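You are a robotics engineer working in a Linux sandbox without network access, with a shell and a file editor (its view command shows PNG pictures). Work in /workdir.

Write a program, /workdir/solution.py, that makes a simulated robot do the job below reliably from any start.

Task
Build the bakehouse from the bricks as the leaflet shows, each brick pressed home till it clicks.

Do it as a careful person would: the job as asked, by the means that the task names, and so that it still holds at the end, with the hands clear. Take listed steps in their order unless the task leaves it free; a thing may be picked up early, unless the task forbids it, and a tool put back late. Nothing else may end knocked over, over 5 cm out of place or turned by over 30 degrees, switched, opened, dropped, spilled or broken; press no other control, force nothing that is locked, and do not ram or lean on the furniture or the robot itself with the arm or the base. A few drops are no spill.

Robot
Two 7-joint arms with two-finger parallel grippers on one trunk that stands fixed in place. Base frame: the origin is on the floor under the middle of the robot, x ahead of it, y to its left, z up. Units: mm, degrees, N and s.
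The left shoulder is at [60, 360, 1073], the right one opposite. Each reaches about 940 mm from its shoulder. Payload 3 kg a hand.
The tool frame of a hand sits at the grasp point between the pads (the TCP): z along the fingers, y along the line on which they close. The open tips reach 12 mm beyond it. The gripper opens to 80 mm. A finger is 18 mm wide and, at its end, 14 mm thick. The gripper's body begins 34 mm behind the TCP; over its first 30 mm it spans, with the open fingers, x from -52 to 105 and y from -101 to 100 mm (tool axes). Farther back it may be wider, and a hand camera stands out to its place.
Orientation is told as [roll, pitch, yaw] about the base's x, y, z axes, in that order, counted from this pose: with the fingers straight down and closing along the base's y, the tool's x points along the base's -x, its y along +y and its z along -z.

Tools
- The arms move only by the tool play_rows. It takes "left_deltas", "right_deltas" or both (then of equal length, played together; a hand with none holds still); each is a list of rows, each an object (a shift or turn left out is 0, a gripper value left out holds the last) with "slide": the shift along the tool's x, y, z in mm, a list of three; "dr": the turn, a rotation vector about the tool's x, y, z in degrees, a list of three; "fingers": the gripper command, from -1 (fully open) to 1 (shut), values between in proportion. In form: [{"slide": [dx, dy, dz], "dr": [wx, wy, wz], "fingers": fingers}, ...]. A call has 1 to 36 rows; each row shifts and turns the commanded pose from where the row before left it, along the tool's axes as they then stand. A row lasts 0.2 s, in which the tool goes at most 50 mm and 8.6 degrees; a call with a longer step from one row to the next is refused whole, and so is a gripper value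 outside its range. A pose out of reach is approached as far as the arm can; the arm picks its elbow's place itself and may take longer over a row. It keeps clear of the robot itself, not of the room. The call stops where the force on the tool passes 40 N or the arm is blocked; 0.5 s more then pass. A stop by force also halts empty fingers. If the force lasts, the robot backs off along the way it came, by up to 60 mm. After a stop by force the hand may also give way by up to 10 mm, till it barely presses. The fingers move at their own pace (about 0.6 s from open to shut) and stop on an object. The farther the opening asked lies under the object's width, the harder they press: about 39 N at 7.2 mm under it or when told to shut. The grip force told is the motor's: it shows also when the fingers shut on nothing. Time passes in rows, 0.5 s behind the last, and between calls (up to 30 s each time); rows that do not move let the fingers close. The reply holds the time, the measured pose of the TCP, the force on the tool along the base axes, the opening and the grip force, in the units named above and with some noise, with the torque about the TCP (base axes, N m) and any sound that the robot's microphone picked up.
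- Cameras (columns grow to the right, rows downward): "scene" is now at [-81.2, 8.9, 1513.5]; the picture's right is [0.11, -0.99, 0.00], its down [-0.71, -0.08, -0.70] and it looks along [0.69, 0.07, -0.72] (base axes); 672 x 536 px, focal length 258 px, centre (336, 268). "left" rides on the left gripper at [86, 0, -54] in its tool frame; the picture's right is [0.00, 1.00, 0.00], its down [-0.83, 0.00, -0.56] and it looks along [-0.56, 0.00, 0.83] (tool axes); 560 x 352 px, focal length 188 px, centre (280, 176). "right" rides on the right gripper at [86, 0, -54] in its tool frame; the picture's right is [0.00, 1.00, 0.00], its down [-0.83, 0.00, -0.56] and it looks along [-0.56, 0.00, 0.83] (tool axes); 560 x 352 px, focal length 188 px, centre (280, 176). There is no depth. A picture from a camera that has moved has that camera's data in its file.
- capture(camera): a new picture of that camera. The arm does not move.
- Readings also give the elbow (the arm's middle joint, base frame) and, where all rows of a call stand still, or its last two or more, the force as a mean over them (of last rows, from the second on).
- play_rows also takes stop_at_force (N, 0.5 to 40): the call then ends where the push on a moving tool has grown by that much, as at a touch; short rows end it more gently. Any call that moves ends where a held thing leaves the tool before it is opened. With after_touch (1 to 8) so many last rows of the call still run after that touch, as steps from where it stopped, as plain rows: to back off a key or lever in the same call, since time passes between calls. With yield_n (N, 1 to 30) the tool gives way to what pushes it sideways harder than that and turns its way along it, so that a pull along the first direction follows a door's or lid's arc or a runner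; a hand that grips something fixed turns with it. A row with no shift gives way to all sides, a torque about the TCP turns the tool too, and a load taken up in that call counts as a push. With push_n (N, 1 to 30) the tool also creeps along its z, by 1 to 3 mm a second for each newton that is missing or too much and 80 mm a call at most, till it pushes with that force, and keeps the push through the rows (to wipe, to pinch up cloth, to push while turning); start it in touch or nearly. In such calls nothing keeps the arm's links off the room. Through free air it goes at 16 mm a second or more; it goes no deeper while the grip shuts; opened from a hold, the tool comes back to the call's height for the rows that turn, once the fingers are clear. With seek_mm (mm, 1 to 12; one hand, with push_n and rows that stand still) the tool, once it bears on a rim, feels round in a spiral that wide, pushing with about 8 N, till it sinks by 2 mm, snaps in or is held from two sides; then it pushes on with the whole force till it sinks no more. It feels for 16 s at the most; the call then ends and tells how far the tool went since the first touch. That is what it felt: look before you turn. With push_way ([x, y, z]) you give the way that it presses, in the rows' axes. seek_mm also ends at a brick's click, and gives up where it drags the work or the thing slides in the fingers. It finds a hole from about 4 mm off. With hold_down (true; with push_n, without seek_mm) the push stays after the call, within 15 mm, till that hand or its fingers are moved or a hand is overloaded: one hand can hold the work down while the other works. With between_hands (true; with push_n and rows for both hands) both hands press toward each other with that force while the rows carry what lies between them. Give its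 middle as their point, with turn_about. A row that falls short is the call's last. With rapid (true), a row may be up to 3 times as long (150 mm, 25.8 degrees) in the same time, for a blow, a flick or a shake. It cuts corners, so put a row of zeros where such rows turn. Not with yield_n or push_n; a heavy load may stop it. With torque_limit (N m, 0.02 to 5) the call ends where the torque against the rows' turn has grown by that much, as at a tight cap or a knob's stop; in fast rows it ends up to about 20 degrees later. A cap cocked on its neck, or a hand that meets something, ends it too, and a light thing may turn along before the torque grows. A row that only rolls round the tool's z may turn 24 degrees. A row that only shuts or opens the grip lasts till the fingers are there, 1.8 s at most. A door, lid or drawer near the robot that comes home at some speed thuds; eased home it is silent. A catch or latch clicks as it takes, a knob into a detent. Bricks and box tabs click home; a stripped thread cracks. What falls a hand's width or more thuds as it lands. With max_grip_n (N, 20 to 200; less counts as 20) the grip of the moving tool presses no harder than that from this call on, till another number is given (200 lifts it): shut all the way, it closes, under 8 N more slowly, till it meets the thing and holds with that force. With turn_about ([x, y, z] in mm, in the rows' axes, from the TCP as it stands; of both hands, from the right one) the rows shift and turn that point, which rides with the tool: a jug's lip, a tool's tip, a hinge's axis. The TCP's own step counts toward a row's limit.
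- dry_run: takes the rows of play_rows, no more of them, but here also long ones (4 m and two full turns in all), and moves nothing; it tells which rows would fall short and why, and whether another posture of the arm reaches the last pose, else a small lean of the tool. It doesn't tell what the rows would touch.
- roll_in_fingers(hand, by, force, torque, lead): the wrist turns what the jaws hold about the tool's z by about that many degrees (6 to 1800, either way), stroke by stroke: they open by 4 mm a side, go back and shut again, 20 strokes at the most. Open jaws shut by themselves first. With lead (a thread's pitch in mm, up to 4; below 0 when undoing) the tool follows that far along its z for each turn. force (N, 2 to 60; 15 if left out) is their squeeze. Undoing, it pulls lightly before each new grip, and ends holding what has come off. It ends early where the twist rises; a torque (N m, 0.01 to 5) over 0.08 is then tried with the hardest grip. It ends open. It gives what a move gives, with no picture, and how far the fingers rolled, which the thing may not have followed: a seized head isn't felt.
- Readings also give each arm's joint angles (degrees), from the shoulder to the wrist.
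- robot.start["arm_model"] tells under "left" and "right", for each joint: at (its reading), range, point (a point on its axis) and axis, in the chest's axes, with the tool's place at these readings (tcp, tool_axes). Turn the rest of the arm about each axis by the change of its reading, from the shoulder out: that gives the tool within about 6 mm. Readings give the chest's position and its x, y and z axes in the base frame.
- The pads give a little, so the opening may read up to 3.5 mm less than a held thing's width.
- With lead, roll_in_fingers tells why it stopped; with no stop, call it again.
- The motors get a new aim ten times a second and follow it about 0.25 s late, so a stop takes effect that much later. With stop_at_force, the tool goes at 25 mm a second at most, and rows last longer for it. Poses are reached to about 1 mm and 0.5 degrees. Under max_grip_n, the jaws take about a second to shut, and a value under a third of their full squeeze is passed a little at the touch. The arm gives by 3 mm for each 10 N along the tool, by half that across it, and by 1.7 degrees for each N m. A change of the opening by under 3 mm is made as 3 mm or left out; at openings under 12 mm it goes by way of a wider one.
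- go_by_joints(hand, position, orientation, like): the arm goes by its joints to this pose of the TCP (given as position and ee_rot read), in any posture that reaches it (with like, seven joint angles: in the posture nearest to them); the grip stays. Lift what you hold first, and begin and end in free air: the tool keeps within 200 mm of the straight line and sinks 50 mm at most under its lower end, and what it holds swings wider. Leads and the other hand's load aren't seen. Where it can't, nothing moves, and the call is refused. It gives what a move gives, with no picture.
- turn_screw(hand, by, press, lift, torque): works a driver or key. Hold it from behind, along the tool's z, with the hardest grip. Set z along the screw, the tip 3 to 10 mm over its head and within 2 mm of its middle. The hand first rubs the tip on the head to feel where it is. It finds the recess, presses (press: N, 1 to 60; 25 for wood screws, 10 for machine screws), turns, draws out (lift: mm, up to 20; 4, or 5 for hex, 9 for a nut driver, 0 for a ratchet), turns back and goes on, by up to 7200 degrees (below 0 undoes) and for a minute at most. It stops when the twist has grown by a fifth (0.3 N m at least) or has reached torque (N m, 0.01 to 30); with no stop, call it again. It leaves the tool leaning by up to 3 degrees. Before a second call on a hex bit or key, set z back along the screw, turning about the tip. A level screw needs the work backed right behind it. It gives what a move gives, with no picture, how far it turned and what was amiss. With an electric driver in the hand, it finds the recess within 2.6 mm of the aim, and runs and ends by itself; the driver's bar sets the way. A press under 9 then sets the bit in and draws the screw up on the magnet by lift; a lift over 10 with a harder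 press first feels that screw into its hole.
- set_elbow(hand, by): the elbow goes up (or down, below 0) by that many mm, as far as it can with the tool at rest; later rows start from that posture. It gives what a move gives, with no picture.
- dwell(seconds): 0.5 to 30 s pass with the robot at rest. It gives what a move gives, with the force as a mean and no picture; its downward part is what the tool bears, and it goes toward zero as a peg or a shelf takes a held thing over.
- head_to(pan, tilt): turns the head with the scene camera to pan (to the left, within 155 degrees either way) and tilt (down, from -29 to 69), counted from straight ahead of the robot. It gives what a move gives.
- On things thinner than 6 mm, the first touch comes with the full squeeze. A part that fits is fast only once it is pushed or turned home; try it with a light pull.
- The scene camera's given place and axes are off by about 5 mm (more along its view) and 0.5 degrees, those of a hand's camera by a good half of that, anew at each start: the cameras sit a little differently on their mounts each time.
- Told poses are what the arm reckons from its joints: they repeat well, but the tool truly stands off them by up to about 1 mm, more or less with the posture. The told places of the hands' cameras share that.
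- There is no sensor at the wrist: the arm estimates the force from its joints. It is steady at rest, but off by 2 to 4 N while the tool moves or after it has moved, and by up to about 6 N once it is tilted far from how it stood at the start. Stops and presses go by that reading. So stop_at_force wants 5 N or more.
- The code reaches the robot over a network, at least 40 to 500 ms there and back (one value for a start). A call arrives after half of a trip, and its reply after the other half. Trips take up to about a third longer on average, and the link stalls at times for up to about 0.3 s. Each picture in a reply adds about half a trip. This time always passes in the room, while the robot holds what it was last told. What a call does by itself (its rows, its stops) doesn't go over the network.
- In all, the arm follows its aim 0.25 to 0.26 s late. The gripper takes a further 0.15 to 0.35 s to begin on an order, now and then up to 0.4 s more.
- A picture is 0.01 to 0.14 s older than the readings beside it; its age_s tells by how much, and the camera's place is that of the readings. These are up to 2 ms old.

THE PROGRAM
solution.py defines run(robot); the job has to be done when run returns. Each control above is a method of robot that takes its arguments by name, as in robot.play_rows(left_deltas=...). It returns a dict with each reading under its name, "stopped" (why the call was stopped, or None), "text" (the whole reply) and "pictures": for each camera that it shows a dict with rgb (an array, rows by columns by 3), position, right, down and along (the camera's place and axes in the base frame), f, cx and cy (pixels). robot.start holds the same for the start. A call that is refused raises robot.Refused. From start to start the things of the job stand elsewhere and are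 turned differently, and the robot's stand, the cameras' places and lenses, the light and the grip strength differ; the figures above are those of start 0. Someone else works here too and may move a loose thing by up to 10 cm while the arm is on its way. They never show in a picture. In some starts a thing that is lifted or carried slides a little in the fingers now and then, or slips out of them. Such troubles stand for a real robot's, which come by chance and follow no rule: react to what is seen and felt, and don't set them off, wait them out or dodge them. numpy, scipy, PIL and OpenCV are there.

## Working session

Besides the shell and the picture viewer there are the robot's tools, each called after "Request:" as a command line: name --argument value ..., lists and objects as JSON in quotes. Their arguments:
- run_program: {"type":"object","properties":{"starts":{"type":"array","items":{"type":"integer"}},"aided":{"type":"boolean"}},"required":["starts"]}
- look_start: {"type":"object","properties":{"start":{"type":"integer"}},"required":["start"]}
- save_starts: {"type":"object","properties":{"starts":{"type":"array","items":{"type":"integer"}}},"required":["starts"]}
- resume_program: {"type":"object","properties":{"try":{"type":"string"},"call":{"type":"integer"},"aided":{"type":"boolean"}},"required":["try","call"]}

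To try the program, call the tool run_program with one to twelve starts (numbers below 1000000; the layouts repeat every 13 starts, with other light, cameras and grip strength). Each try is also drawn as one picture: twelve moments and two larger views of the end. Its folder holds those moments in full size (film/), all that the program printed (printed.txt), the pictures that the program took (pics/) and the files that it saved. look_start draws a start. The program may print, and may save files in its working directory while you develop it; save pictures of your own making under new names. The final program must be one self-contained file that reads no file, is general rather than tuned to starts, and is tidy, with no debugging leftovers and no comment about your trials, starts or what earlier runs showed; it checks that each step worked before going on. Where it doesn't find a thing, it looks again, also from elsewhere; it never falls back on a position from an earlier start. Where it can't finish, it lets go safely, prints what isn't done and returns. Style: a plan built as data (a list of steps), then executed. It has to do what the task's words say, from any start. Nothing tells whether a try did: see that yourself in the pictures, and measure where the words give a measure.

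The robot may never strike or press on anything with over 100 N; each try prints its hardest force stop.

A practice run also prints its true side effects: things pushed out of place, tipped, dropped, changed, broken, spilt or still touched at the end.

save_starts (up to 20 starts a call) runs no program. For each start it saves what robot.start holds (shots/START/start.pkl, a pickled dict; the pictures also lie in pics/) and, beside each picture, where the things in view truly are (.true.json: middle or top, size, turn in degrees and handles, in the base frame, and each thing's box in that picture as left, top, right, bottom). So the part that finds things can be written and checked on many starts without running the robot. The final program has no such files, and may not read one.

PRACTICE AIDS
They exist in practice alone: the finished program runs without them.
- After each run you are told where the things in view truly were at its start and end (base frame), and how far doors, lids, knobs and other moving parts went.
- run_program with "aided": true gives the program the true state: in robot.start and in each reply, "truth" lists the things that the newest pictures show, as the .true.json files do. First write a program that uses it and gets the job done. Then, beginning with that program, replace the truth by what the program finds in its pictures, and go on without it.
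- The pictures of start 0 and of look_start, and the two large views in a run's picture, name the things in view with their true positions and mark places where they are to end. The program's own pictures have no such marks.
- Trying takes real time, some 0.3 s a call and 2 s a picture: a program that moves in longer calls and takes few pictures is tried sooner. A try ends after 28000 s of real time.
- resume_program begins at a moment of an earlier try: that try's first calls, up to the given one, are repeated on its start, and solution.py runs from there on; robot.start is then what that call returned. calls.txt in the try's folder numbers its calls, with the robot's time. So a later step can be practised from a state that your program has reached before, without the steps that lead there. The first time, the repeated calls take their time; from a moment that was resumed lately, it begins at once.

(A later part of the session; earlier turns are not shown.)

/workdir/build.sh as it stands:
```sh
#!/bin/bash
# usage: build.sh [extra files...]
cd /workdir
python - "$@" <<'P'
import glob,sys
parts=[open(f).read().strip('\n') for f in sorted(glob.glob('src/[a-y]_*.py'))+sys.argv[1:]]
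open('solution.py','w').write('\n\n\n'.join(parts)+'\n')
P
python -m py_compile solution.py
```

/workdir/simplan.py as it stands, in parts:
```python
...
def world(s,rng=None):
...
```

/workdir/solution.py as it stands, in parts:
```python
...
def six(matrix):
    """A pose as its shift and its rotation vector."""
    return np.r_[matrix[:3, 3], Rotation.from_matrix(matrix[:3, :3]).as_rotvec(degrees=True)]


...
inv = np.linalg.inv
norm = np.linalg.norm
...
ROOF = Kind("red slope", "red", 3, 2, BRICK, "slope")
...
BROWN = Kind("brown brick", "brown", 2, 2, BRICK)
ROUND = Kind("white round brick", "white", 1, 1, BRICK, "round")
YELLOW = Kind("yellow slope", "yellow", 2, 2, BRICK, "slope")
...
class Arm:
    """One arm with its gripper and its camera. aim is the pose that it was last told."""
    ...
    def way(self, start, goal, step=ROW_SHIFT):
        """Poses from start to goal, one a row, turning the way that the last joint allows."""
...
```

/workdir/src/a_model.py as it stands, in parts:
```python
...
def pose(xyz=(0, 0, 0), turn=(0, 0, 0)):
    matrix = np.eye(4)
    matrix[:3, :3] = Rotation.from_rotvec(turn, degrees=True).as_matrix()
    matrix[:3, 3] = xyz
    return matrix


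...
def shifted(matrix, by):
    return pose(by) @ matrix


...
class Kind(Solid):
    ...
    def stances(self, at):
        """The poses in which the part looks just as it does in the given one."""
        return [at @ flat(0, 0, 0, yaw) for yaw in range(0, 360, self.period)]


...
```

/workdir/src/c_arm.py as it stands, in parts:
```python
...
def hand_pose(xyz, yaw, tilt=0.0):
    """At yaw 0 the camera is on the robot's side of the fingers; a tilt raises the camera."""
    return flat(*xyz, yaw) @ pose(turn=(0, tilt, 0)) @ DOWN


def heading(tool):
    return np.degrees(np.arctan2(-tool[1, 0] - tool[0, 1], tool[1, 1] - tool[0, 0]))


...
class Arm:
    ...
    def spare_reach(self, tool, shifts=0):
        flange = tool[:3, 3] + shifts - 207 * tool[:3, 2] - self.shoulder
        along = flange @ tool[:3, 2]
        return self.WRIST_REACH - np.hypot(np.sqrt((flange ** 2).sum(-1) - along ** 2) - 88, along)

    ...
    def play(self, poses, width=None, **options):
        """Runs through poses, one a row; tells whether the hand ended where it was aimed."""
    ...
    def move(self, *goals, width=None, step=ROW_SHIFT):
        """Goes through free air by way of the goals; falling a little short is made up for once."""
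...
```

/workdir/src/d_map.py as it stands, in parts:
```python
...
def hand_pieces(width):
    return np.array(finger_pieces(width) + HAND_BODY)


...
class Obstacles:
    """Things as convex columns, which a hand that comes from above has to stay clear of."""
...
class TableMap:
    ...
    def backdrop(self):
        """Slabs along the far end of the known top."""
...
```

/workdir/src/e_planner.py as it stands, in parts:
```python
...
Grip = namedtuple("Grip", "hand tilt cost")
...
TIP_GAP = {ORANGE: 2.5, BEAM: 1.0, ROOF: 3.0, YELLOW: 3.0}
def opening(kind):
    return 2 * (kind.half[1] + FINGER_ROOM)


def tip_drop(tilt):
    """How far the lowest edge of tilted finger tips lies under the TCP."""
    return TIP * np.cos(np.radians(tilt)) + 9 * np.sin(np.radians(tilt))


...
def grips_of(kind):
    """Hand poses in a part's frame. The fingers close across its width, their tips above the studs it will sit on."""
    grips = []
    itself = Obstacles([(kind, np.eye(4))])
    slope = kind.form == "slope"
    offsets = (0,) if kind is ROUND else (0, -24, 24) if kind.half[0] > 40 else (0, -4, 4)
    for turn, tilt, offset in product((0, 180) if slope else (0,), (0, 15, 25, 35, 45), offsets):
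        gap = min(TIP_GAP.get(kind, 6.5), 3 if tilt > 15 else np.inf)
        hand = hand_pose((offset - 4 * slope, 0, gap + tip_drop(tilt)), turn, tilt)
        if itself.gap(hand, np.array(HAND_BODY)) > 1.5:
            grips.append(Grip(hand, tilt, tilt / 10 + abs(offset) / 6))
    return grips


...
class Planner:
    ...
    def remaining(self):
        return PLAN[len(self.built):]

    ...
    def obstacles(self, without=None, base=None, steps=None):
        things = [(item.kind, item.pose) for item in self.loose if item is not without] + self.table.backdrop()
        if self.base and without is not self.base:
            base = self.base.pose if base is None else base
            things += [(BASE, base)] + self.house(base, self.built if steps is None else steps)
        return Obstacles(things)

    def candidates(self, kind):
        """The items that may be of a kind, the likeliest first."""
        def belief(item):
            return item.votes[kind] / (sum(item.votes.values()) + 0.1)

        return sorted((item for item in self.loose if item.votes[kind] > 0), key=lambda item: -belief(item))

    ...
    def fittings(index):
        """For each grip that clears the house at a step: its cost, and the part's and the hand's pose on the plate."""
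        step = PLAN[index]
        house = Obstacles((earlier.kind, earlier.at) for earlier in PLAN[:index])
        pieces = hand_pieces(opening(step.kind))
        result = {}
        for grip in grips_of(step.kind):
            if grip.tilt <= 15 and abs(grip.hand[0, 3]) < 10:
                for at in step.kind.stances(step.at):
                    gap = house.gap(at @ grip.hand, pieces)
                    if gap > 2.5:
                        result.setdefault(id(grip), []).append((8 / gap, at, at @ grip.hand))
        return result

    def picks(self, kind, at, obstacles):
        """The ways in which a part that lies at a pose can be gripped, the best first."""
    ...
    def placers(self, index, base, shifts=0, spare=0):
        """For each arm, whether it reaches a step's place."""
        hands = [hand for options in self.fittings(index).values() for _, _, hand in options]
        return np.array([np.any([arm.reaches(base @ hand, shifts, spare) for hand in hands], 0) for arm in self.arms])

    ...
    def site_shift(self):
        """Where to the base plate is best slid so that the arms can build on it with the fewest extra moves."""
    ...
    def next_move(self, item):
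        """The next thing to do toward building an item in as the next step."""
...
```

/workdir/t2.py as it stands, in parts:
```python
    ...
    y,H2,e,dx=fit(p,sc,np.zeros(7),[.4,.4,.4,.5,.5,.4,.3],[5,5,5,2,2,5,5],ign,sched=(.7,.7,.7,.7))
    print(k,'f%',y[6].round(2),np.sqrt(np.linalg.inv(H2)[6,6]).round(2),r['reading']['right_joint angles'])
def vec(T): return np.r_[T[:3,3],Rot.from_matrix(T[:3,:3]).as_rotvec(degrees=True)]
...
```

```bash
cd /workdir; cat probes/p1.py; ls probes runs runs/011_start3 | head -80; cat t8.py t9.py t10.py
```

```text
import pickle
def run(robot):
    arms=[Arm(robot,s) for s in ('left','right')]
    n=[0]
    def shot(a,tag):
        r=robot.capture(camera=a.side)
        pickle.dump(dict(pic=r['pictures'][a.side],width=a.width,side=a.side,truth=r.get('truth'),tag=tag),open(f'v{n[0]:03d}.pkl','wb'));n[0]+=1
        return r.get('truth')
    for a in arms:
        a.move(hand_pose((480,480*a.sign,1000),0))
    for a in arms:
        things={}
        for y in (450,270,90):
            a.move(hand_pose((660,y*a.sign,915),180,35),width=0)
            print(a.side,a.reply[a.side+'_joint angles'],round(a.roll(a.aim)-45))
            for t in shot(a,'survey'): things[(t['name'],tuple(t['centre']))]=t
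        for t in things.values():
            c=np.array(t['centre'],float)
            if c[1]*a.sign<0 or 'leaf' in t['name'] or 'table' in t['name'] or c[2]>760: continue
            c[2]=810
            opts=[hand_pose(c,t['yaw']+k,tilt) for tilt in (0,25,40) for k in (0,180,90,270)]
            opts=[o for o in opts if a.reaches(o)]
            if not opts: print('unreachable',t['name']);continue
            a.move(opts[0],width=60)
            print(t['name'][:22],a.reply[a.side+'_joint angles'],round(a.roll(a.aim)-45),round(a.spare_reach(a.aim)),six(inv(a.aim)@a.tool).round(1))
            shot(a,t['name'])
        a.move(shifted(a.aim,(0,0,60)),hand_pose((480,480*a.sign,1000),0))
probes:
p1.py

runs:
002_start8
003_start8
004_start8
005_start8
006_start9
007_start9
008_start9
011_start15
011_start3
011_start36

runs/011_start3:
calls.txt
film
film.png
pics
printed.txt
solution.py
v000.pkl
v001.pkl
v002.pkl
v003.pkl
v004.pkl
v005.pkl
v006.pkl
v007.pkl
v008.pkl
v009.pkl
v010.pkl
v011.pkl
v012.pkl
v013.pkl
v014.pkl
v015.pkl
v016.pkl
v017.pkl
v018.pkl
v019.pkl
from dev import *
t0=time.time();n=0
for f in sorted(glob.glob('runs/011_*/v*.pkl')):
    d=pickle.load(open(f,'rb'))
    tr=[t for t in d['truth'] if t['name'] in TN]
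    v=View(d['pic'],np.eye(4),d['width']);S=sight_parts(v,740,v.blind)
    for q in S:
        if q.kind is None or q.distance>380 or q.score<0.75: continue
        t=min(tr,key=lambda t:norm(t['centre'][:2]-q.pose[:2,3]))
        if q.kind.colour not in('red','yellow') and t['name']!=d['tag']: continue
        kind,fit,trials=examine(v,q,740,v.blind);n+=1
        dy=wrap(yaw_of(fit.pose)-t['yaw'],kind.period) if kind is not ROUND else 0
        ok=kind is TN[t['name']] and abs(dy)<5
        if not ok or t['name']==d['tag']: print('OK ' if ok else 'BAD',f[14:],kind.name[:12],round(q.distance),(fit.pose[:2,3]-t['centre'][:2]).round(1),round(dy,1),round(fit.misfit,2),sorted(float(round(x.misfit,2)) for k,x in trials))
print(n,time.time()-t0)
from dev import *
L=[]
for f in ['15/v010','3/v003','3/v012','36/v003','36/v002','15/v009','3/v002']:
    d=pickle.load(open(f'runs/011_start{f}.pkl','rb'));L.append((f,View(d['pic'],np.eye(4),d['width']),[t for t in d['truth'] if 'base' in t['name']][0]))
for i in (0,3,5,7):
    r=pickle.load(open(f'runs/007_start9/cal{i}.pkl','rb'));L.append((f'cal{i}',View(r['pictures']['right'],np.eye(4),80),dict(centre=[629,-289,745],yaw=-90)))
for f,v,t in L:
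  for dz in (-8,0,8):
    t0=time.time()
    ev=np.where(v.blind,0,np.where(v.family==GREENISH,1,np.where(v.family==TABLE,-1,0)))
    P=(v.family==GREENISH)&~v.blind;g=match_outline(v,BASE,P,v.blind,flat(t['centre'][0]+10,t['centre'][1]-5,740+dz,t['yaw']+3),30,10);g=fit_rim(v,BASE,P,v.blind,g,(20,20,10,0,0,10))
    a=fit_looks(v,[(BASE,np.eye(4))],g,(10,10,10,0,0,10),(2,1.4))
    a=fit_looks(v,[(BASE,np.eye(4))],a.pose,(10,10,10,1,1,10),(1.2,.8,.7))
    print(f,dz,six(g)[[0,1,2,5]],six(a.pose),round(a.misfit,2),np.sqrt(np.diag(inv(a.information+1e-9*np.eye(6)))).round(3) if dz==0 else '',round(time.time()-t0,1))
from dev import *
ims=[]
for s in (3,15,36):
    m=TableMap(740);st=pickle.load(open(f'shots/{s}/start.pkl','rb'))
    V=[View(st['pictures'][c],np.eye(4),80) for c in ('left','right')]
    for f in sorted(glob.glob(f'runs/011_start{s}/v*.pkl')):
        d=pickle.load(open(f,'rb'))
        if d['tag']=='survey': V.append(View(d['pic'],np.eye(4),d['width']))
    for v in V: m.note(v,np.zeros_like(v.hand))
    print(s,len(m.items),[(i.kind.name[:10],round(i.votes[i.kind]/sum(i.votes.values()),1)) for i in m.items])
    im=cv2.cvtColor(m.top*100+m.known_top()*60,cv2.COLOR_GRAY2BGR)
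    for i in m.items: cv2.polylines(im,[m.cells(i.footprint)],True,(0,255,255))
    for k,at in m.backdrop(): cv2.circle(im,m.cells(at[:2,3]).tolist(),2,(0,0,255))
    ims.append(cv2.resize(im,None,fx=2,fy=2,interpolation=cv2.INTER_NEAREST))
tile(ims,3)
```

View /workdir/start0/pics/000_scene.png

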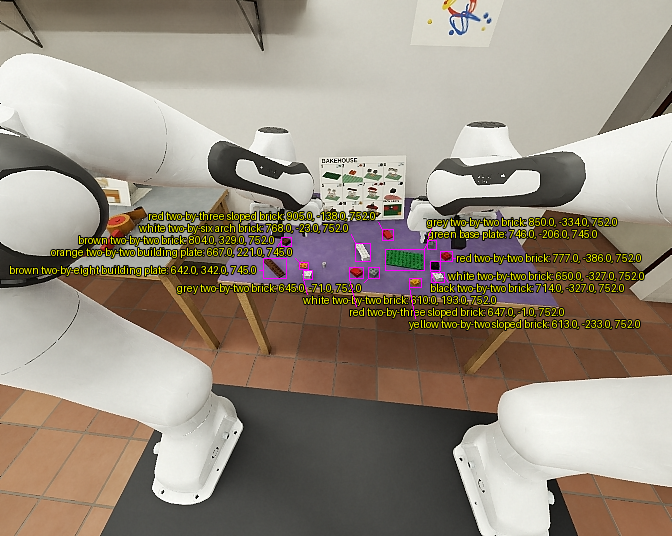

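```bash
cd /workdir; ls -la pics | head -50; cat > t11.py <<'E'
from dev import *
for i,st in enumerate(PLAN):
    house=Obstacles((e.kind,e.at) for e in PLAN[:i]);pieces=hand_pieces(opening(st.kind))
    out=[]
    for g in grips_of(st.kind):
        if g.tilt<=25 and abs(g.hand[0,3])<10:
            out.append((g.tilt,round(heading(g.hand)),round(g.hand[0,3]),[round(house.gap(at@g.hand,pieces)) for at in st.kind.stances(st.at)[:4]]))
    if st.kind in (ROUND,YELLOW,BROWN): print(st.kind.name,*out,sep='\n   ')
E
python t11.py
```

```text
total 13296
drwxr-xr-x 2 agent agent    4096 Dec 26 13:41 .
drwxr-xr-x 9 agent agent    4096 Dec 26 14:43 ..
-rw-r--r-- 1 agent agent   35243 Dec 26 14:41 a.png
-rw-r--r-- 1 agent agent 4026906 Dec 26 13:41 b.png
-rw-r--r-- 1 agent agent  845855 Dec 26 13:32 leaf0.png
-rw-r--r-- 1 agent agent 3419685 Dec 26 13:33 m_hand.png
-rw-r--r-- 1 agent agent 3016752 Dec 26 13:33 m_leaf.png
-rw-r--r-- 1 agent agent 2249388 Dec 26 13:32 m_scene.png
brown brick
   (0, 0, 0, [-6, -1, -6, 1])
   (0, 0, -4, [-10, -1, -2, 1])
   (0, 0, 4, [-2, -1, -10, 1])
   (15, 0, 0, [3, -13, -19, 6])
   (15, 0, -4, [-1, -9, -15, 5])
   (15, 0, 4, [7, -17, -23, 7])
   (25, 0, 0, [2, -30, -29, 9])
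   (25, 0, -4, [-2, -26, -25, 8])
   (25, 0, 4, [6, -34, -32, 10])
white round brick
   (0, 0, 0, [2, 2, 2, 2])
   (15, 0, 0, [2, 2, 2, 2])
   (25, 0, 0, [-2, -2, -2, -2])
yellow slope
   (0, 0, -4, [-5])
   (0, 0, -8, [-7])
   (0, 0, 0, [-3])
   (15, 0, -4, [0])
   (15, 0, -8, [-3])
   (15, 0, 0, [4])
   (25, 0, -4, [-2])
   (25, 0, -8, [-3])
   (25, 0, 0, [2])
   (0, 180, -4, [-5])
   (0, 180, -8, [-7])
   (0, 180, 0, [-3])
   (15, 180, -4, [-13])
   (15, 180, -8, [-15])
   (15, 180, 0, [-11])
   (25, 180, -4, [-20])
   (25, 180, -8, [-22])
   (25, 180, 0, [-18])
```

```bash
cd /workdir; python - <<'E'
import re
p='src/e_planner.py';s=open(p).read()
s=s.replace("""    offsets = (0,) if kind is ROUND else (0, -24, 24) if kind.half[0] > 40 else (0, -4, 4)
    for turn, tilt, offset in product((0, 180) if slope else (0,), (0, 15, 25, 35, 45), offsets):
        gap = min(TIP_GAP.get(kind, 6.5), 3 if tilt > 15 else np.inf)
        hand = hand_pose((offset - 4 * slope, 0, gap + tip_drop(tilt)), turn, tilt)
        if itself.gap(hand, np.array(HAND_BODY)) > 1.5:
            grips.append(Grip(hand, tilt, tilt / 10 + abs(offset) / 6))
""","""    offsets = (0,) if kind is ROUND else (0, -24, 24) if kind.half[0] > 40 else (0, -4, 4)
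    for turn, tilt, offset in product((0, 180) if slope else (0,), (0, 15, -15, 25, 35, 45), offsets):
        gap = min(TIP_GAP.get(kind, 6.5), 3 if tilt > 15 else np.inf)
        hand = hand_pose((offset - 4 * (kind is ROOF), 0, gap + tip_drop(tilt)), turn, tilt)
        if itself.gap(hand, np.array(HAND_BODY)) > 1.5:
            grips.append(Grip(hand, tilt, abs(tilt) / 10 + (tilt < 0) / 2 + abs(offset) / 6))
""")
s=s.replace("9 * np.sin(np.radians(tilt))","9 * abs(np.sin(np.radians(tilt)))")
s=s.replace("""        house = Obstacles((earlier.kind, earlier.at) for earlier in PLAN[:index])
""","""        house = Obstacles((earlier.kind, earlier.at) for earlier in PLAN[:index]
                          if earlier.at[2, 3] + earlier.kind.height > step.at[2, 3] + 1)
""")
open(p,'w').write(s)
E
python t11.py | tail -42; timeout 550 python simplan.py 0 13
```

```text
   (0, 0, 0, [-6, -1, -6, 1])
   (0, 0, -4, [-10, -1, -2, 1])
   (0, 0, 4, [-2, -1, -10, 1])
   (15, 0, 0, [3, -13, -19, 6])
   (15, 0, -4, [-1, -9, -15, 5])
   (15, 0, 4, [7, -17, -23, 7])
   (-15, 0, 0, [-19, 1, 3, -13])
   (-15, 0, -4, [-23, 2, 7, -17])
   (-15, 0, 4, [-15, 1, -1, -9])
   (25, 0, 0, [2, -30, -29, 9])
   (25, 0, -4, [-2, -26, -25, 8])
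   (25, 0, 4, [6, -34, -32, 10])
white round brick
   (0, 0, 0, [2, 2, 2, 2])
   (15, 0, 0, [2, 2, 2, 2])
   (-15, 0, 0, [2, 2, 2, 2])
   (25, 0, 0, [-2, -2, -2, -2])
yellow slope
   (0, 0, 0, [-3])
   (0, 0, -4, [-5])
   (0, 0, 4, [-1])
   (15, 0, 0, [4])
   (15, 0, -4, [0])
   (15, 0, 4, [4])
   (-15, 0, 0, [-11])
   (-15, 0, -4, [-13])
   (-15, 0, 4, [-10])
   (25, 0, 0, [2])
   (25, 0, -4, [-2])
   (25, 0, 4, [4])
   (0, 180, 0, [-3])
   (0, 180, -4, [-5])
   (0, 180, 4, [-1])
   (15, 180, 0, [-11])
   (15, 180, -4, [-13])
   (15, 180, 4, [-10])
   (-15, 180, 0, [4])
   (-15, 180, -4, [0])
   (-15, 180, 4, [4])
   (25, 180, 0, [-18])
   (25, 180, -4, [-20])
   (25, 180, 4, [-16])
0 12 4s r:yellow sl/0/143 r:grey bric/0/124 rDRAG:green bas/0>646,-186 L/15 R/15 L R R L L/15 R STUCK red slope
1 17 4s r:red brick/0/115 rDRAG:green bas/0>742,-67 R R/15 R/15 L/15 R l:white bri/35/121 L L/15 R R R R L/15 R L/15
2 18 4s rDRAG:green bas/0>689,-118 L rDRAG:grey bric/25>867,-233 R/15 R rDRAG:white arc/35>782,-105 R R L l:long brow/25/174 L R R R R L/15 L R/15
3 18 5s r:grey bric/0/115 lDRAG:green bas/0>675,-94 L R R L R L L/15 r:red brick/25/104 R R/15 rDRAG:red slope/45>830,-230 R R R/15 R STUCK yellow slope
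4 17 5s r:white bri/0/149 lDRAG:green bas/25>729,42 L R/15 R L R/15 L L/15 R r:red slope/0/25 R/15 R R R/15 R R/15
5 17 8s L r:grey bric/0/194 L/15 L/15 L R/15 L L rDRAG:red brick/35>850,-96 rDRAG:red brick/35>810,-96 R/15 R/15 L/15 R/15 L/15 L L/15
6 17 6s r:grey bric/0/162 rDRAG:green bas/35>722,0 R R L L R L L R L L R l:brown bri/0/256 R/15 L R/15
7 14 5s r:red slope/0/172 l:white arc/0/33 lDRAG:green bas/15>660,107 L R/15 L L R L L R R R STUCK black brick
8 15 6s l:brown bri/0/96 lDRAG:green bas/0>660,130 R r:grey bric/35/112 L R L L L L R R/15 R r:yellow sl/0/31 STUCK black brick
9 18 4s r:red slope/0/70 rDRAG:green bas/0>629,-169 L R R lDRAG:white arc/25>811,-30 R/15 R L/15 L R R R R L/15 L r:yellow sl/15/66 R/15
10 15 5s r:white bri/0/81 l:brown bri/0/152 l:red slope/0/155 lDRAG:green bas/0>677,21 L R/15 R/15 R R L L R L R STUCK black brick
11 17 4s r:grey bric/0/58 l:white bri/0/109 rDRAG:green bas/0>760,-32 L/15 R L L/15 R L R R R R R L/15 L/15 R/15
12 19 4s r:red slope/0/158 l:black bri/0/94 lDRAG:green bas/25>691,-2 L L R r:white arc/15/253 R R L r:red brick/0/25 L/15 R R R L L/15 L R/15
```

```bash
cd /workdir; head -c 5000 runs/006_start9/printed.txt; echo; head -c 2500 runs/007_start9/printed.txt; sed -n '/^def run/,$p' runs/007_start9/solution.py | head -80
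```

```text
above t 2.3 [594.9, -431.6, 820.5] [0.2, 0.0, -10.0] F [1.1, 2.0, 0.8] T [-0.23, 0.12, 0.14] w 56.0 0.1 | stopped: None []
down t 4.2 [595.6, -432.1, 759.6] [0.2, -0.1, -10.0] F [0.5, 0.4, -0.3] T [-0.16, 0.11, -0.08] w 56.0 0.2 | stopped: None []
grip t 6.2 [595.3, -432.0, 759.2] [-0.2, -0.2, -10.2] F [0.3, 0.8, -0.5] T [-0.2, 0.12, 0.0] w 30.9 38.2 | stopped: None []
up t 7.4 [595.3, -432.0, 819.4] [0.0, 0.2, -9.8] F [0.3, 1.1, -1.2] T [-0.22, -0.02, -0.16] w 30.9 37.6 | stopped: None []
over [ 645. -305.] t 9.6 [645.0, -305.0, 821.3] [-0.1, -0.1, -0.1] F [0.5, -0.1, 0.5] T [-0.02, 0.21, -0.07] w 30.9 37.9 | stopped: None []
near t 10.8 [645.4, -304.9, 773.9] [-0.1, -0.2, -0.1] F [-0.5, 1.1, 0.9] T [-0.14, -0.04, -0.03] w 30.9 37.7 | stopped: None []
near t 11.9 [645.3, -304.7, 772.7] [0.4, 0.4, 0.5] F [-0.5, 0.9, 0.7] T [-0.16, -0.09, -0.23] w 30.9 37.9 | stopped: None []
push 5 t 14.2 [645.5, -305.2, 768.9] [0.4, 0.3, 0.4] F [-1.8, 0.8, 5.2] T [-0.38, -0.08, -0.23] w 30.9 37.4 | stopped: None []
push 10 t 16.0 [645.4, -305.2, 768.4] [0.4, 0.2, 0.4] F [-1.4, 0.4, 8.6] T [-0.35, -0.06, -0.22] w 30.9 38.4 | stopped: None []
push 15 t 17.9 [645.6, -305.0, 765.8] [0.3, 0.0, 0.4] F [-4.5, 0.6, 14.3] T [-0.4, -0.11, -0.18] w 30.9 38.3 | stopped: None ['heard: click']
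push 20 t 19.7 [646.4, -304.9, 765.5] [0.0, -0.2, 0.3] F [-5.1, 0.0, 20.2] T [-0.46, -0.13, -0.14] w 30.9 38.1 | stopped: None []
push 30 t 21.6 [646.7, -304.9, 765.4] [0.1, -0.2, 0.3] F [-9.4, -0.5, 30.7] T [-0.4, -0.02, -0.16] w 30.9 37.7 | stopped: None []
open t 24.4 [647.5, -305.1, 765.4] [0.1, -0.3, 0.2] F [-0.4, 0.4, 0.2] T [-0.35, -0.1, -0.22] w 43.9 0.1 | stopped: None []
up t 25.6 [644.7, -305.3, 810.2] [0.1, 0.2, 0.2] F [0.3, 0.7, 0.0] T [0.12, 0.08, 0.0] w 43.9 0.0 | stopped: None []
{'name': 'grey two-by-two brick', 'centre': [647.0, -305.0, 758.0], 'size': [32.0, 32.0, 23.0], 'yaw': -90.0, 'tilt': 0, 'foot_top_z': [746.0, 770.0]} {'name': 'green base plate', 'centre': [631.0, -289.0, 745.0], 'size': [160.0, 96.0, 11.0], 'yaw': -90.0, 'tilt': 0, 'foot_top_z': [740.0, 751.0]}
above t 28.1 [654.2, -520.1, 819.4] [0.1, 0.2, 5.9] F [1.7, 1.0, -1.0] T [-0.05, 0.38, -0.01] w 55.9 0.1 | stopped: None []
down t 30.0 [654.7, -519.8, 761.0] [0.2, -0.2, 6.0] F [-0.3, 0.8, 0.7] T [-0.18, -0.01, -0.07] w 55.9 0.1 | stopped: None []
grip t 31.6 [654.4, -519.7, 760.7] [0.2, -0.2, 6.0] F [-0.2, 0.9, 0.4] T [-0.18, 0.02, -0.1] w 0.0 22.7 | stopped: None []
up t 32.8 [653.7, -519.5, 819.4] [0.2, -0.2, 6.1] F [1.2, 0.5, 0.2] T [-0.16, 0.16, -0.18] w 0.0 22.6 | stopped: None []
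over [ 646.5 -239.5] t 35.7 [646.6, -239.5, 818.9] [-0.5, 0.1, -0.1] F [1.6, -0.2, -0.8] T [-0.08, 0.21, 0.15] w 0.0 22.6 | stopped: None []
near t 36.9 [646.7, -240.0, 774.7] [0.2, 0.0, 0.0] F [2.2, 0.6, -1.2] T [-0.17, 0.32, 0.13] w 0.0 22.5 | stopped: None []
near t 38.0 [646.9, -238.7, 772.5] [0.2, 0.0, 0.0] F [2.1, 0.6, -0.9] T [-0.24, 0.23, 0.03] w 0.0 22.4 | stopped: None []
push 5 t 40.4 [646.9, -238.7, 763.4] [0.2, -0.1, 0.0] F [0.0, -0.1, 4.8] T [-0.18, 0.0, 0.14] w 0.0 22.3 | stopped: None []
push 10 t 42.3 [647.6, -238.6, 763.3] [0.2, -0.2, 0.0] F [-1.8, 1.0, 11.2] T [-0.16, 0.02, 0.12] w 0.0 22.9 | stopped: None []
push 15 t 44.2 [647.6, -238.6, 763.3] [0.2, -0.2, 0.0] F [-3.6, 0.7, 15.5] T [-0.19, 0.08, 0.14] w 0.0 22.2 | stopped: None []
push 20 t 46.0 [647.8, -238.6, 763.3] [0.2, -0.2, 0.0] F [-5.1, 0.5, 19.9] T [-0.21, 0.1, 0.13] w 0.0 22.4 | stopped: None []
push 30 t 47.9 [648.8, -238.5, 763.4] [0.2, -0.3, 0.0] F [-7.9, -0.5, 29.8] T [-0.29, 0.17, 0.16] w 0.0 22.5 | stopped: None []
open t 50.6 [650.2, -238.5, 763.6] [0.2, -0.2, 0.0] F [1.1, 0.6, -1.4] T [-0.13, 0.05, 0.03] w 44.3 0.0 | stopped: None []
up t 52.1 [646.6, -238.7, 808.6] [0.2, 0.2, 0.0] F [0.7, 1.0, -2.0] T [-0.07, 0.05, -0.03] w 44.3 0.0 | stopped: None []
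{'name': 'red two-by-two brick', 'centre': [595.0, -482.0, 752.0], 'size': [32.0, 32.0, 23.0], 'yaw': 3.0, 'tilt': 0, 'foot_top_z': [740.0, 763.0]} {'name': 'green base plate', 'centre': [633.0, -289.0, 745.0], 'size': [160.0, 96.0, 11.0], 'yaw': -90.0, 'tilt': 0, 'foot_top_z': [740.0, 751.0]}
above t 54.5 [786.6, -281.6, 819.6] [-0.2, 0.2, 33.4] F [0.7, 0.4, 0.8] T [-0.12, -0.18, 0.03] w 56.3 0.2 | stopped: None []
down t 56.7 [785.8, -280.5, 759.8] [0.2, -0.1, 32.6] F [1.0, 0.2, -0.2] T [-0.01, 0.13, -0.08] w 56.3 0.0 | stopped: None []
grip t 58.7 [785.8, -280.8, 759.8] [0.2, -0.1, 32.6] F [1.0, 0.5, -0.2] T [-0.08, 0.11, -0.1] w 30.7 37.2 | stopped: None []
up t 60.1 [786.6, -280.6, 820.6] [-0.3, 0.0, 33.1] F [1.1, 1.4, -0.7] T [-0.2, 0.04, -0.08] w 30.7 38.1 | stopped: None []
over [ 599.5 -354.5] t 62.5 [598.6, -354.3, 819.4] [0.1, 0.0, 0.1] F [1.3, 0.9, 0.4] T [-0.01, 0.32, -0.08] w 30.7 37.5 | stopped: None []
near t 63.9 [599.8, -354.3, 773.5] [0.1, -0.1, 0.2] F [0.5, -0.8, 0.8] T [0.18, 0.22, -0.09] w 30.7 37.7 | stopped: None []
near t 64.9 [599.8, -354.3, 773.7] [0.1, 0.0, -0.3] F [0.6, -0.8, 0.7] T [0.24, 0.16, -0.09] w 30.7 38.2 |
base t 24.7 [626.6, -304.8, 793.6] [0.1, 0.2, -100.9] F [0.9, 1.0, 0.6] T [-0.07, 0.12, 0.1] w 80.0 0.0 | stopped: None ['right hand out of reach, approached as far as the arm can: row 1 (row 1: joint 7 at its end (1 is at the shoulder); short by 1.0 mm and 8.0 degrees)']
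zero t 25.7 [626.6, -304.7, 793.6] [0.1, 0.2, -100.9] F [0.6, 0.9, 0.5] T [-0.06, 0.11, 0.1] w 80.0 0.0 | stopped: None []
zero t 26.8 [626.6, -304.8, 793.6] [0.1, 0.2, -100.9] F [0.7, 1.0, 0.5] T [-0.07, 0.11, 0.1] w 80.0 0.1 | stopped: None []
zero t 27.8 [626.6, -304.7, 793.6] [0.1, 0.2, -100.9] F [0.7, 1.1, 0.7] T [-0.08, 0.11, 0.1] w 80.0 0.0 | stopped: None []
zero t 28.9 [626.6, -304.7, 793.6] [0.1, 0.2, -100.9] F [0.7, 0.9, 0.5] T [-0.06, 0.11, 0.1] w 80.0 0.1 | stopped: None []
dwell t 30.8 [626.6, -304.8, 793.6] [0.1, 0.2, -100.9] F [0.8, 1.0, 0.5] T [-0.07, 0.12, 0.1] w 80.0 0.0 | stopped: None []
dwell t 32.7 [626.6, -304.7, 793.6] [0.1, 0.2, -100.9] F [0.8, 1.1, 0.5] T [-0.08, 0.12, 0.09] w 80.0 0.0 | stopped: None []
d 0.3 t 33.7 [626.6, -304.8, 793.6] [0.1, 0.2, -100.9] F [0.8, 1.0, 0.5] T [-0.07, 0.12, 0.1] w 80.0 0.1 | stopped: None []
d 0.3 t 34.8 [627.3, -303.9, 793.7] [0.1, 0.3, -100.9] F [0.5, 0.6, 0.8] T [0.02, 0.11, -0.03] w 80.0 0.1 | stopped: None []
d 0.3 t 35.8 [627.3, -303.9, 793.7] [0.1, 0.3, -100.9] F [0.6, 0.1, 0.7] T [0.06, 0.11, -0.02] w 80.0 0.0 | stopped: None []
d 0.3 t 36.8 [627.4, -304.0, 793.6] [0.1, 0.2, -100.9] F [1.0, 0.3, 0.2] T [0.06, 0.2, -0.01] w 80.0 0.1 | stopped: None []
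d -0.3 t 37.9 [627.5, -303.8, 793.7] [0.1, 0.2, -100.9] F [0.9, 0.4, 0.5] T [0.04, 0.2, 0.0] w 80.0 0.0 | stopped: None []
d -0.3 t 38.9 [627.5, -303.8, 793.7] [0.1, 0.2, -100.9] F [0.8, 0.2, 0.5] T [0.06, 0.18, 0.0] w 80.0 0.1 | stopped: None []
d -0.3 t 40.0 [626.3, -304.8, 793.7] [0.1, 0.3, -100.9] F [0.7, 0.0, 0.4] T [0.12, 0.11, -0.05] w 80.0 0.2 | stopped: None []
d -0.3 t 41.0 [626.4, -304.8, 793.6] [0.1, 0.3, -100.9] F [0.6, 0.1, 0.2] T [0.12, 0.1, -0.05] w 80.0 0.0 | stopped: None []
d 1.0 t 42.1 [627.6, -304.0, 793.6] [0.1, 0.3, -100.9] F [0.6, 0.2, 0.3] T [0.05, 0.1, 0.0] w 80.0 0.0 | stopped: None []
d 1.0 t 43.1 [629.0, -303.4, 793.5] [0.1, 0.3, -100.9] F [1.1, 0.8, 0.3] T [-0.11, 0.2, -0.09] w 80.0 0.0 | stopped: None []
d -1.0 t 44.2 [628.0, -304.0, 793.5] [0.1, 0.3, -100.9] F [0.8, 1.2, 0.5] T [-0.07, 0.16, -0.27] w 80.0 0.0 | stopped: None []
d -1.0 t 45.2 [626.4, -304.6, 793.8] [0.1, 0.3, -100.9] F [1.2, 1.8, 1.0] T [-0.05, 0.14, -0.16] w 80.0 0.1 | stoppedef run(robot):
    b=Bot(robot);h='right'
    tr=robot.start['truth']
    pl=find(tr,'green base plate');c=np.array(pl['centre'][:2])
    def shot(name):
        r=robot.capture(camera=h); r['reading']={k:v for k,v in b.last.items() if k!='pictures'}; pickle.dump(r,open(name+'.pkl','wb'));return r
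    k=0
    for z,yaws in ((900,(0,)),(810,(0,70,140,-70,-140)),(780,(-70,0,70))):
        for yaw in yaws:
            R=rot_of([0,0,yaw]);p=np.array([c[0],c[1],z])-R[:,0]*20
            b.move(h,p,R);shot(f'cal{k}');k+=1
    R=rot_of([0,0,0]);b.move(h,[c[0],c[1],790],R)
    brief(b.last,h,'base')
    for i in range(4): brief(b.play(h,[{}]),h,'zero')
    for i in range(2): brief(robot.dwell(seconds=1),h,'dwell')
    for d in (0.3,0.3,0.3,0.3,-0.3,-0.3,-0.3,-0.3,1,1,-1,-1):
        brief(b.play(h,[{'slide':[d,d,0]}]),h,'d %.1f'%d)
    for d in (0.3,0.3,0.3,-0.3,-0.3,-0.3):
        brief(b.play(h,[{'dr':[0,0,d]}]),h,'r %.1f'%d)
    for d in (5,5,-5,-5,5,5,-5,-5):
        brief(b.play(h,[{'slide':[0,0,d]}]),h,'z %.1f'%d)
    # drag the plate
    b.move(h,[c[0],c[1],768],R,fingers=-1)
    brief(b.play(h,[{}]*2,push_n=8),h,'touch')
    brief(b.play(h,[{'slide':[-5,0,0]}]*10,push_n=8),h,'drag')
    print(find(shot('drag1')['truth'],'green base plate'))
    brief(b.play(h,[{'dr':[0,0,3]}]*8,push_n=8),h,'turn')
    print(find(shot('drag2')['truth'],'green base plate'))
    brief(b.play(h,[{'slide':[0,8,0]}]*8,push_n=8),h,'drag')
    print(find(shot('drag3')['truth'],'green base plate'))
    brief(b.play(h,[{'slide':[0,0,-30]}]),h,'up')
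    brief(b.play(h,[{'slide':[0,0,-30]}]),h,'up')
    print(find(shot('drag4')['truth'],'green base plate'))
```

```bash
cd /workdir; tail -c +5000 runs/006_start9/printed.txt | cut -c1-200 | head -14; cat > t12.py <<'E'
from simplan import *
def dbg(s):
    p=world(s,np.random.default_rng(s) if s>12 else None)
    while p.remaining:
        step=p.remaining[0];item=p.candidates(step.kind)[0]
        mv=p.next_move(item)
        if mv is None: break
        a=mv.arm
        for o in p.arms: o.aim=hand_pose((450,420*o.sign,1000),0)
        if isinstance(mv,Drag): mv.item.pose=shifted(mv.item.pose,mv.shift);a.aim=shifted(mv.hand,mv.shift)
        elif mv.step: p.table.items.remove(mv.item);p.built.append(step);a.aim=p.base.pose@mv.goal@inv(mv.start)@mv.hand
        else: mv.item.pose=mv.goal;a.aim=mv.goal@inv(mv.start)@mv.hand
    print(s,step.kind.name,six(item.pose).round(),'base',six(p.base.pose).round(),'shift',p.site_shift(),'picks',len(p.picks(item.kind,item.pose,p.obstacles(item))),len(p.picks(item.kind,item.pose,Obstacles([]))),len(p.picks(item.kind,item.pose,Obstacles(p.table.backdrop()))),p.placers(len(p.built),p.base.pose),[(o.kind.name,six(o.pose)[:2].round()) for o in p.loose])
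for s in sys.argv[1:]: dbg(int(s))
E
python t12.py 0 3 7 8 10
```

```text
| stopped: None []
seek t 83.0 [599.0, -354.6, 770.4] [0.2, -0.1, 0.0] F [3.3, -1.0, 8.6] T [-0.09, 0.17, -0.16] w 30.7 37.7 | stopped: None ['the right tool went since the first touch: [-1.0, 0.0, 0.0]']
t: 83.0
left_position: [511.7, 154.1, 1047.8]
left_ee_rot: [0.0, 0.0, 0.0]
left_wrist_force: [0.0, 1.4, 0.3]
left_mean force: [0.24, 1.23, 0.11]
left_torque: [-0.12, -0.11, -0.13]
left_width: 80.0
left_finger_force: 0.1
left_joint angles: [19.2, -7.2, 5.2, 130.4, 0.8, 56.8, 24.0]
left_elbow: [96.8, 339.0, 1396.9]
right_position: [599.0, -354.6, 770.4]
right_ee_rot: [0.2, -0.1, 0.0]
0 red slope [ 905. -138.  740.   -0.   -0. -146.] base [ 646. -186.  740.    0.    0.   83.] shift [0. 0. 0.] picks 0 0 0 [ True  True] [('red slope', array([ 905., -138.])), ('red slope', array([647.,  -1.])), ('black brick', array([ 714., -327.])), ('brown brick', array([804., 329.])), ('yellow slope', array([ 600., -375.])), ('white round brick', array([671., 133.]))]
3 yellow slope [ 934. -492.  740.    0.    0.  133.] base [675. -94. 740.   0.   0.  -6.] shift [0. 0. 0.] picks 0 0 0 [False  True] [('yellow slope', array([ 934., -492.]))]
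7 black brick [ 923. -196.  740.   -0.   -0. -108.] base [660. 107. 740.   0.   0.   8.] shift [0. 0. 0.] picks 0 0 0 [ True  True] [('black brick', array([ 923., -196.])), ('brown brick', array([862., 304.])), ('yellow slope', array([612., -20.])), ('white round brick', array([579., 245.]))]
8 black brick [879.  39. 740.   0.   0. -58.] base [ 660.  130.  740.   -0.   -0. -174.] shift [0. 0. 0.] picks 0 0 0 [ True  True] [('black brick', array([879.,  39.])), ('brown brick', array([600., 255.])), ('yellow slope', array([ 765., -120.])), ('white round brick', array([887., 390.]))]
10 black brick [886. -44. 740.   0.   0.  74.] base [677.  21. 740.   0.   0. -26.] shift [0. 0. 0.] picks 0 0 0 [ True  True] [('black brick', array([886., -44.])), ('brown brick', array([615., 195.])), ('yellow slope', array([ 852., -264.])), ('white round brick', array([620., -70.]))]
```

```bash
cd /workdir; cat > probes/p2.py <<'E'
def run(robot):
    a=Arm(robot,'right')
    a.move(hand_pose((800,-500,860),170,45),width=0)
    for tilt in (0,25,35,45,55):
      for z in (778,):
        out=[]
        for spare in (0,-4,-7,-10,-13,-16):
            d=np.array([np.cos(-0.15),np.sin(-0.15),0])
            t=hand_pose((60+700*d[0],-360+700*d[1],z),180-8.6,tilt)
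            while a.spare_reach(t)>spare: t=shifted(t,0.25*d)
            st=six(inv(a.aim)@t)
            r=robot.dry_run(right_deltas=[{'slide':st[:3].tolist(),'dr':st[3:].tolist()}])
            print(tilt,spare,round(norm(t[:2,3]-a.shoulder[:2])),r['text'][:230].replace('\n',' | '))
    for spare in (0,-4,-7,-10,-13,-16):
        t=hand_pose((60+700*d[0],-360+700*d[1],800),180-8.6,45)
        while a.spare_reach(t)>spare: t=shifted(t,0.25*d)
        a.play(a.way(a.aim,t))
        print(spare,six(inv(t)@a.tool).round(1),a.reply['right_joint angles'],a.reply['right_wrist_force'],a.reply['stopped'])
E
./build.sh probes/p2.py
```

```text
(no output)
```

Request:
run_program --starts '[9]' --aided true

```text
start 9: the program ran to its end; ended at 25 s after 37 calls; force stops 0; side effects: none; picture: runs/012_start9/film.png
truly, at the start (base frame, mm): green base plate middle [629.0, -289.0, 745.0], turned -90.0 degrees; orange two-by-two building plate middle [832.0, 298.0, 745.0], turned -47.0 degrees; grey two-by-two brick middle [595.0, -432.0, 752.0], turned -100.0 degrees; grey two-by-two brick middle [778.0, -80.0, 752.0], turned 115.0 degrees; white two-by-six arch brick middle [831.0, 5.0, 752.0], turned 52.0 degrees; white two-by-two brick middle [786.0, -281.0, 752.0], turned -147.0 degrees; white two-by-two brick middle [695.0, 239.0, 752.0], turned 61.0 degrees; brown two-by-eight building plate middle [643.0, 361.0, 745.0], turned 93.0 degrees; red two-by-two brick middle [654.0, -520.0, 752.0], turned 6.0 degrees; red two-by-three sloped brick middle [706.0, -99.0, 752.0], turned 135.0 degrees; red two-by-three sloped brick middle [798.0, -192.0, 752.0], turned 15.0 degrees; black two-by-two brick middle [759.0, -525.0, 752.0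], turned -67.0 degrees; brown two-by-two brick middle [748.0, 51.0, 752.0], turned -133.0 degrees; yellow two-by-two sloped brick middle [861.0, -451.0, 752.0], turned -35.0 degrees; white round brick middle [588.0, -52.0, 752.0], turned 157.0 degrees
truly, at the end (base frame, mm): green base plate middle [629.0, -289.0, 745.0], turned -90.0 degrees; orange two-by-two building plate middle [832.0, 298.0, 745.0], turned -47.0 degrees; grey two-by-two brick middle [595.0, -432.0, 752.0], turned -100.0 degrees; grey two-by-two brick middle [778.0, -80.0, 752.0], turned 115.0 degrees; white two-by-six arch brick middle [831.0, 5.0, 752.0], turned 52.0 degrees; white two-by-two brick middle [786.0, -281.0, 752.0], turned -147.0 degrees; white two-by-two brick middle [695.0, 239.0, 752.0], turned 61.0 degrees; brown two-by-eight building plate middle [643.0, 361.0, 745.0], turned 93.0 degrees; red two-by-three sloped brick middle [706.0, -99.0, 752.0], turned 135.0 degrees; red two-by-three sloped brick middle [798.0, -192.0, 752.0], turned 15.0 degrees; black two-by-two brick middle [759.0, -525.0, 752.0], turned -67.0 degrees; brown two-by-two brick middle [748.0, 51.0, 752.0], turned -133.0 degrees; yellow two-by-two sloped brick middle [861.0, -451.0, 752.0], turned -35.0 degrees; white round brick middle [588.0, -52.0, 752.0], turned 157.0 degrees; brick leaflet middle [1106.0, -190.0, 873.0], turned -82.0 degrees
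0 0 788 every row is in reach
0 -4 792 every row is in reach
0 -7 795 every row is in reach
0 -10 798 every row is in reach
0 -13 801 every row is in reach
0 -16 804 every row is in reach
25 0 857 every row is in reach
25 -4 861 every row is in reach
25 -7 865 every row is in reach
25 -10 868 every row is in reach
25 -13 871 every row is in reach
25 -16 874 every row is in reach
35 0 874 every row is in reach
35 -4 878 every row is in reach
35 -7 881 every row is in reach
35 -10 884 every row is in reach
35 -13 887 every row is in reach
35 -16 890 every row is in reach
45 0 881 every row is in reach
45 -4 886 every row is in reach
45 -7 889 every row is in reach
45 -10 892 every row is in reach
45 -13 895 every row is in reach
45 -16 898 every row is in reach
55 0 880 every row is in reach
55 -4 884 every row is in reach
55 -7 887 every row is in reach
55 -10 891 every row is in reach
55 -13 894 every row is in reach
55 -16 897 every row is in reach
0 [-0.3 -0.6 -0.  -0.1 -0.2  0.1] [-22.5, 82.9, 25.7, 44.5, -52.9, 13.9, -153.2] [-1.8, 0.5, 1.0] None
-4 [-0.5 -0.8 -0.  -0.1 -0.   0.1] [-21.8, 84.9, 26.9, 41.1, -51.7, 15.1, -155.5] [-1.5, 1.2, 1.3] None
-7 [-0.2 -0.9 -0.1 -0.1 -0.   0.1] [-21.1, 86.6, 27.9, 38.1, -50.7, 16.2, -157.6] [-0.3, 2.1, 1.2] None
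-10 [-0.4 -1.3 -0.2 -0.1 -0.   0.1] [-20.2, 88.7, 29.2, 34.2, -49.2, 17.7, -160.3] [-0.9, 1.7, 1.2] None
-13 [ 0.2 -0.9 -0.6 -0.  -0.   0. ] [-17.6, 92.3, 29.3, 26.7, -43.3, 20.1, -166.5] [-1.0, 0.7, 2.2] None
-16 [-1.4  0.5 -1.9  0.3 -0.1  0.1] [-13.4, 91.3, 15.2, 26.3, -22.2, 18.6, -173.1] [-1.2, 1.1, 1.0] None
```

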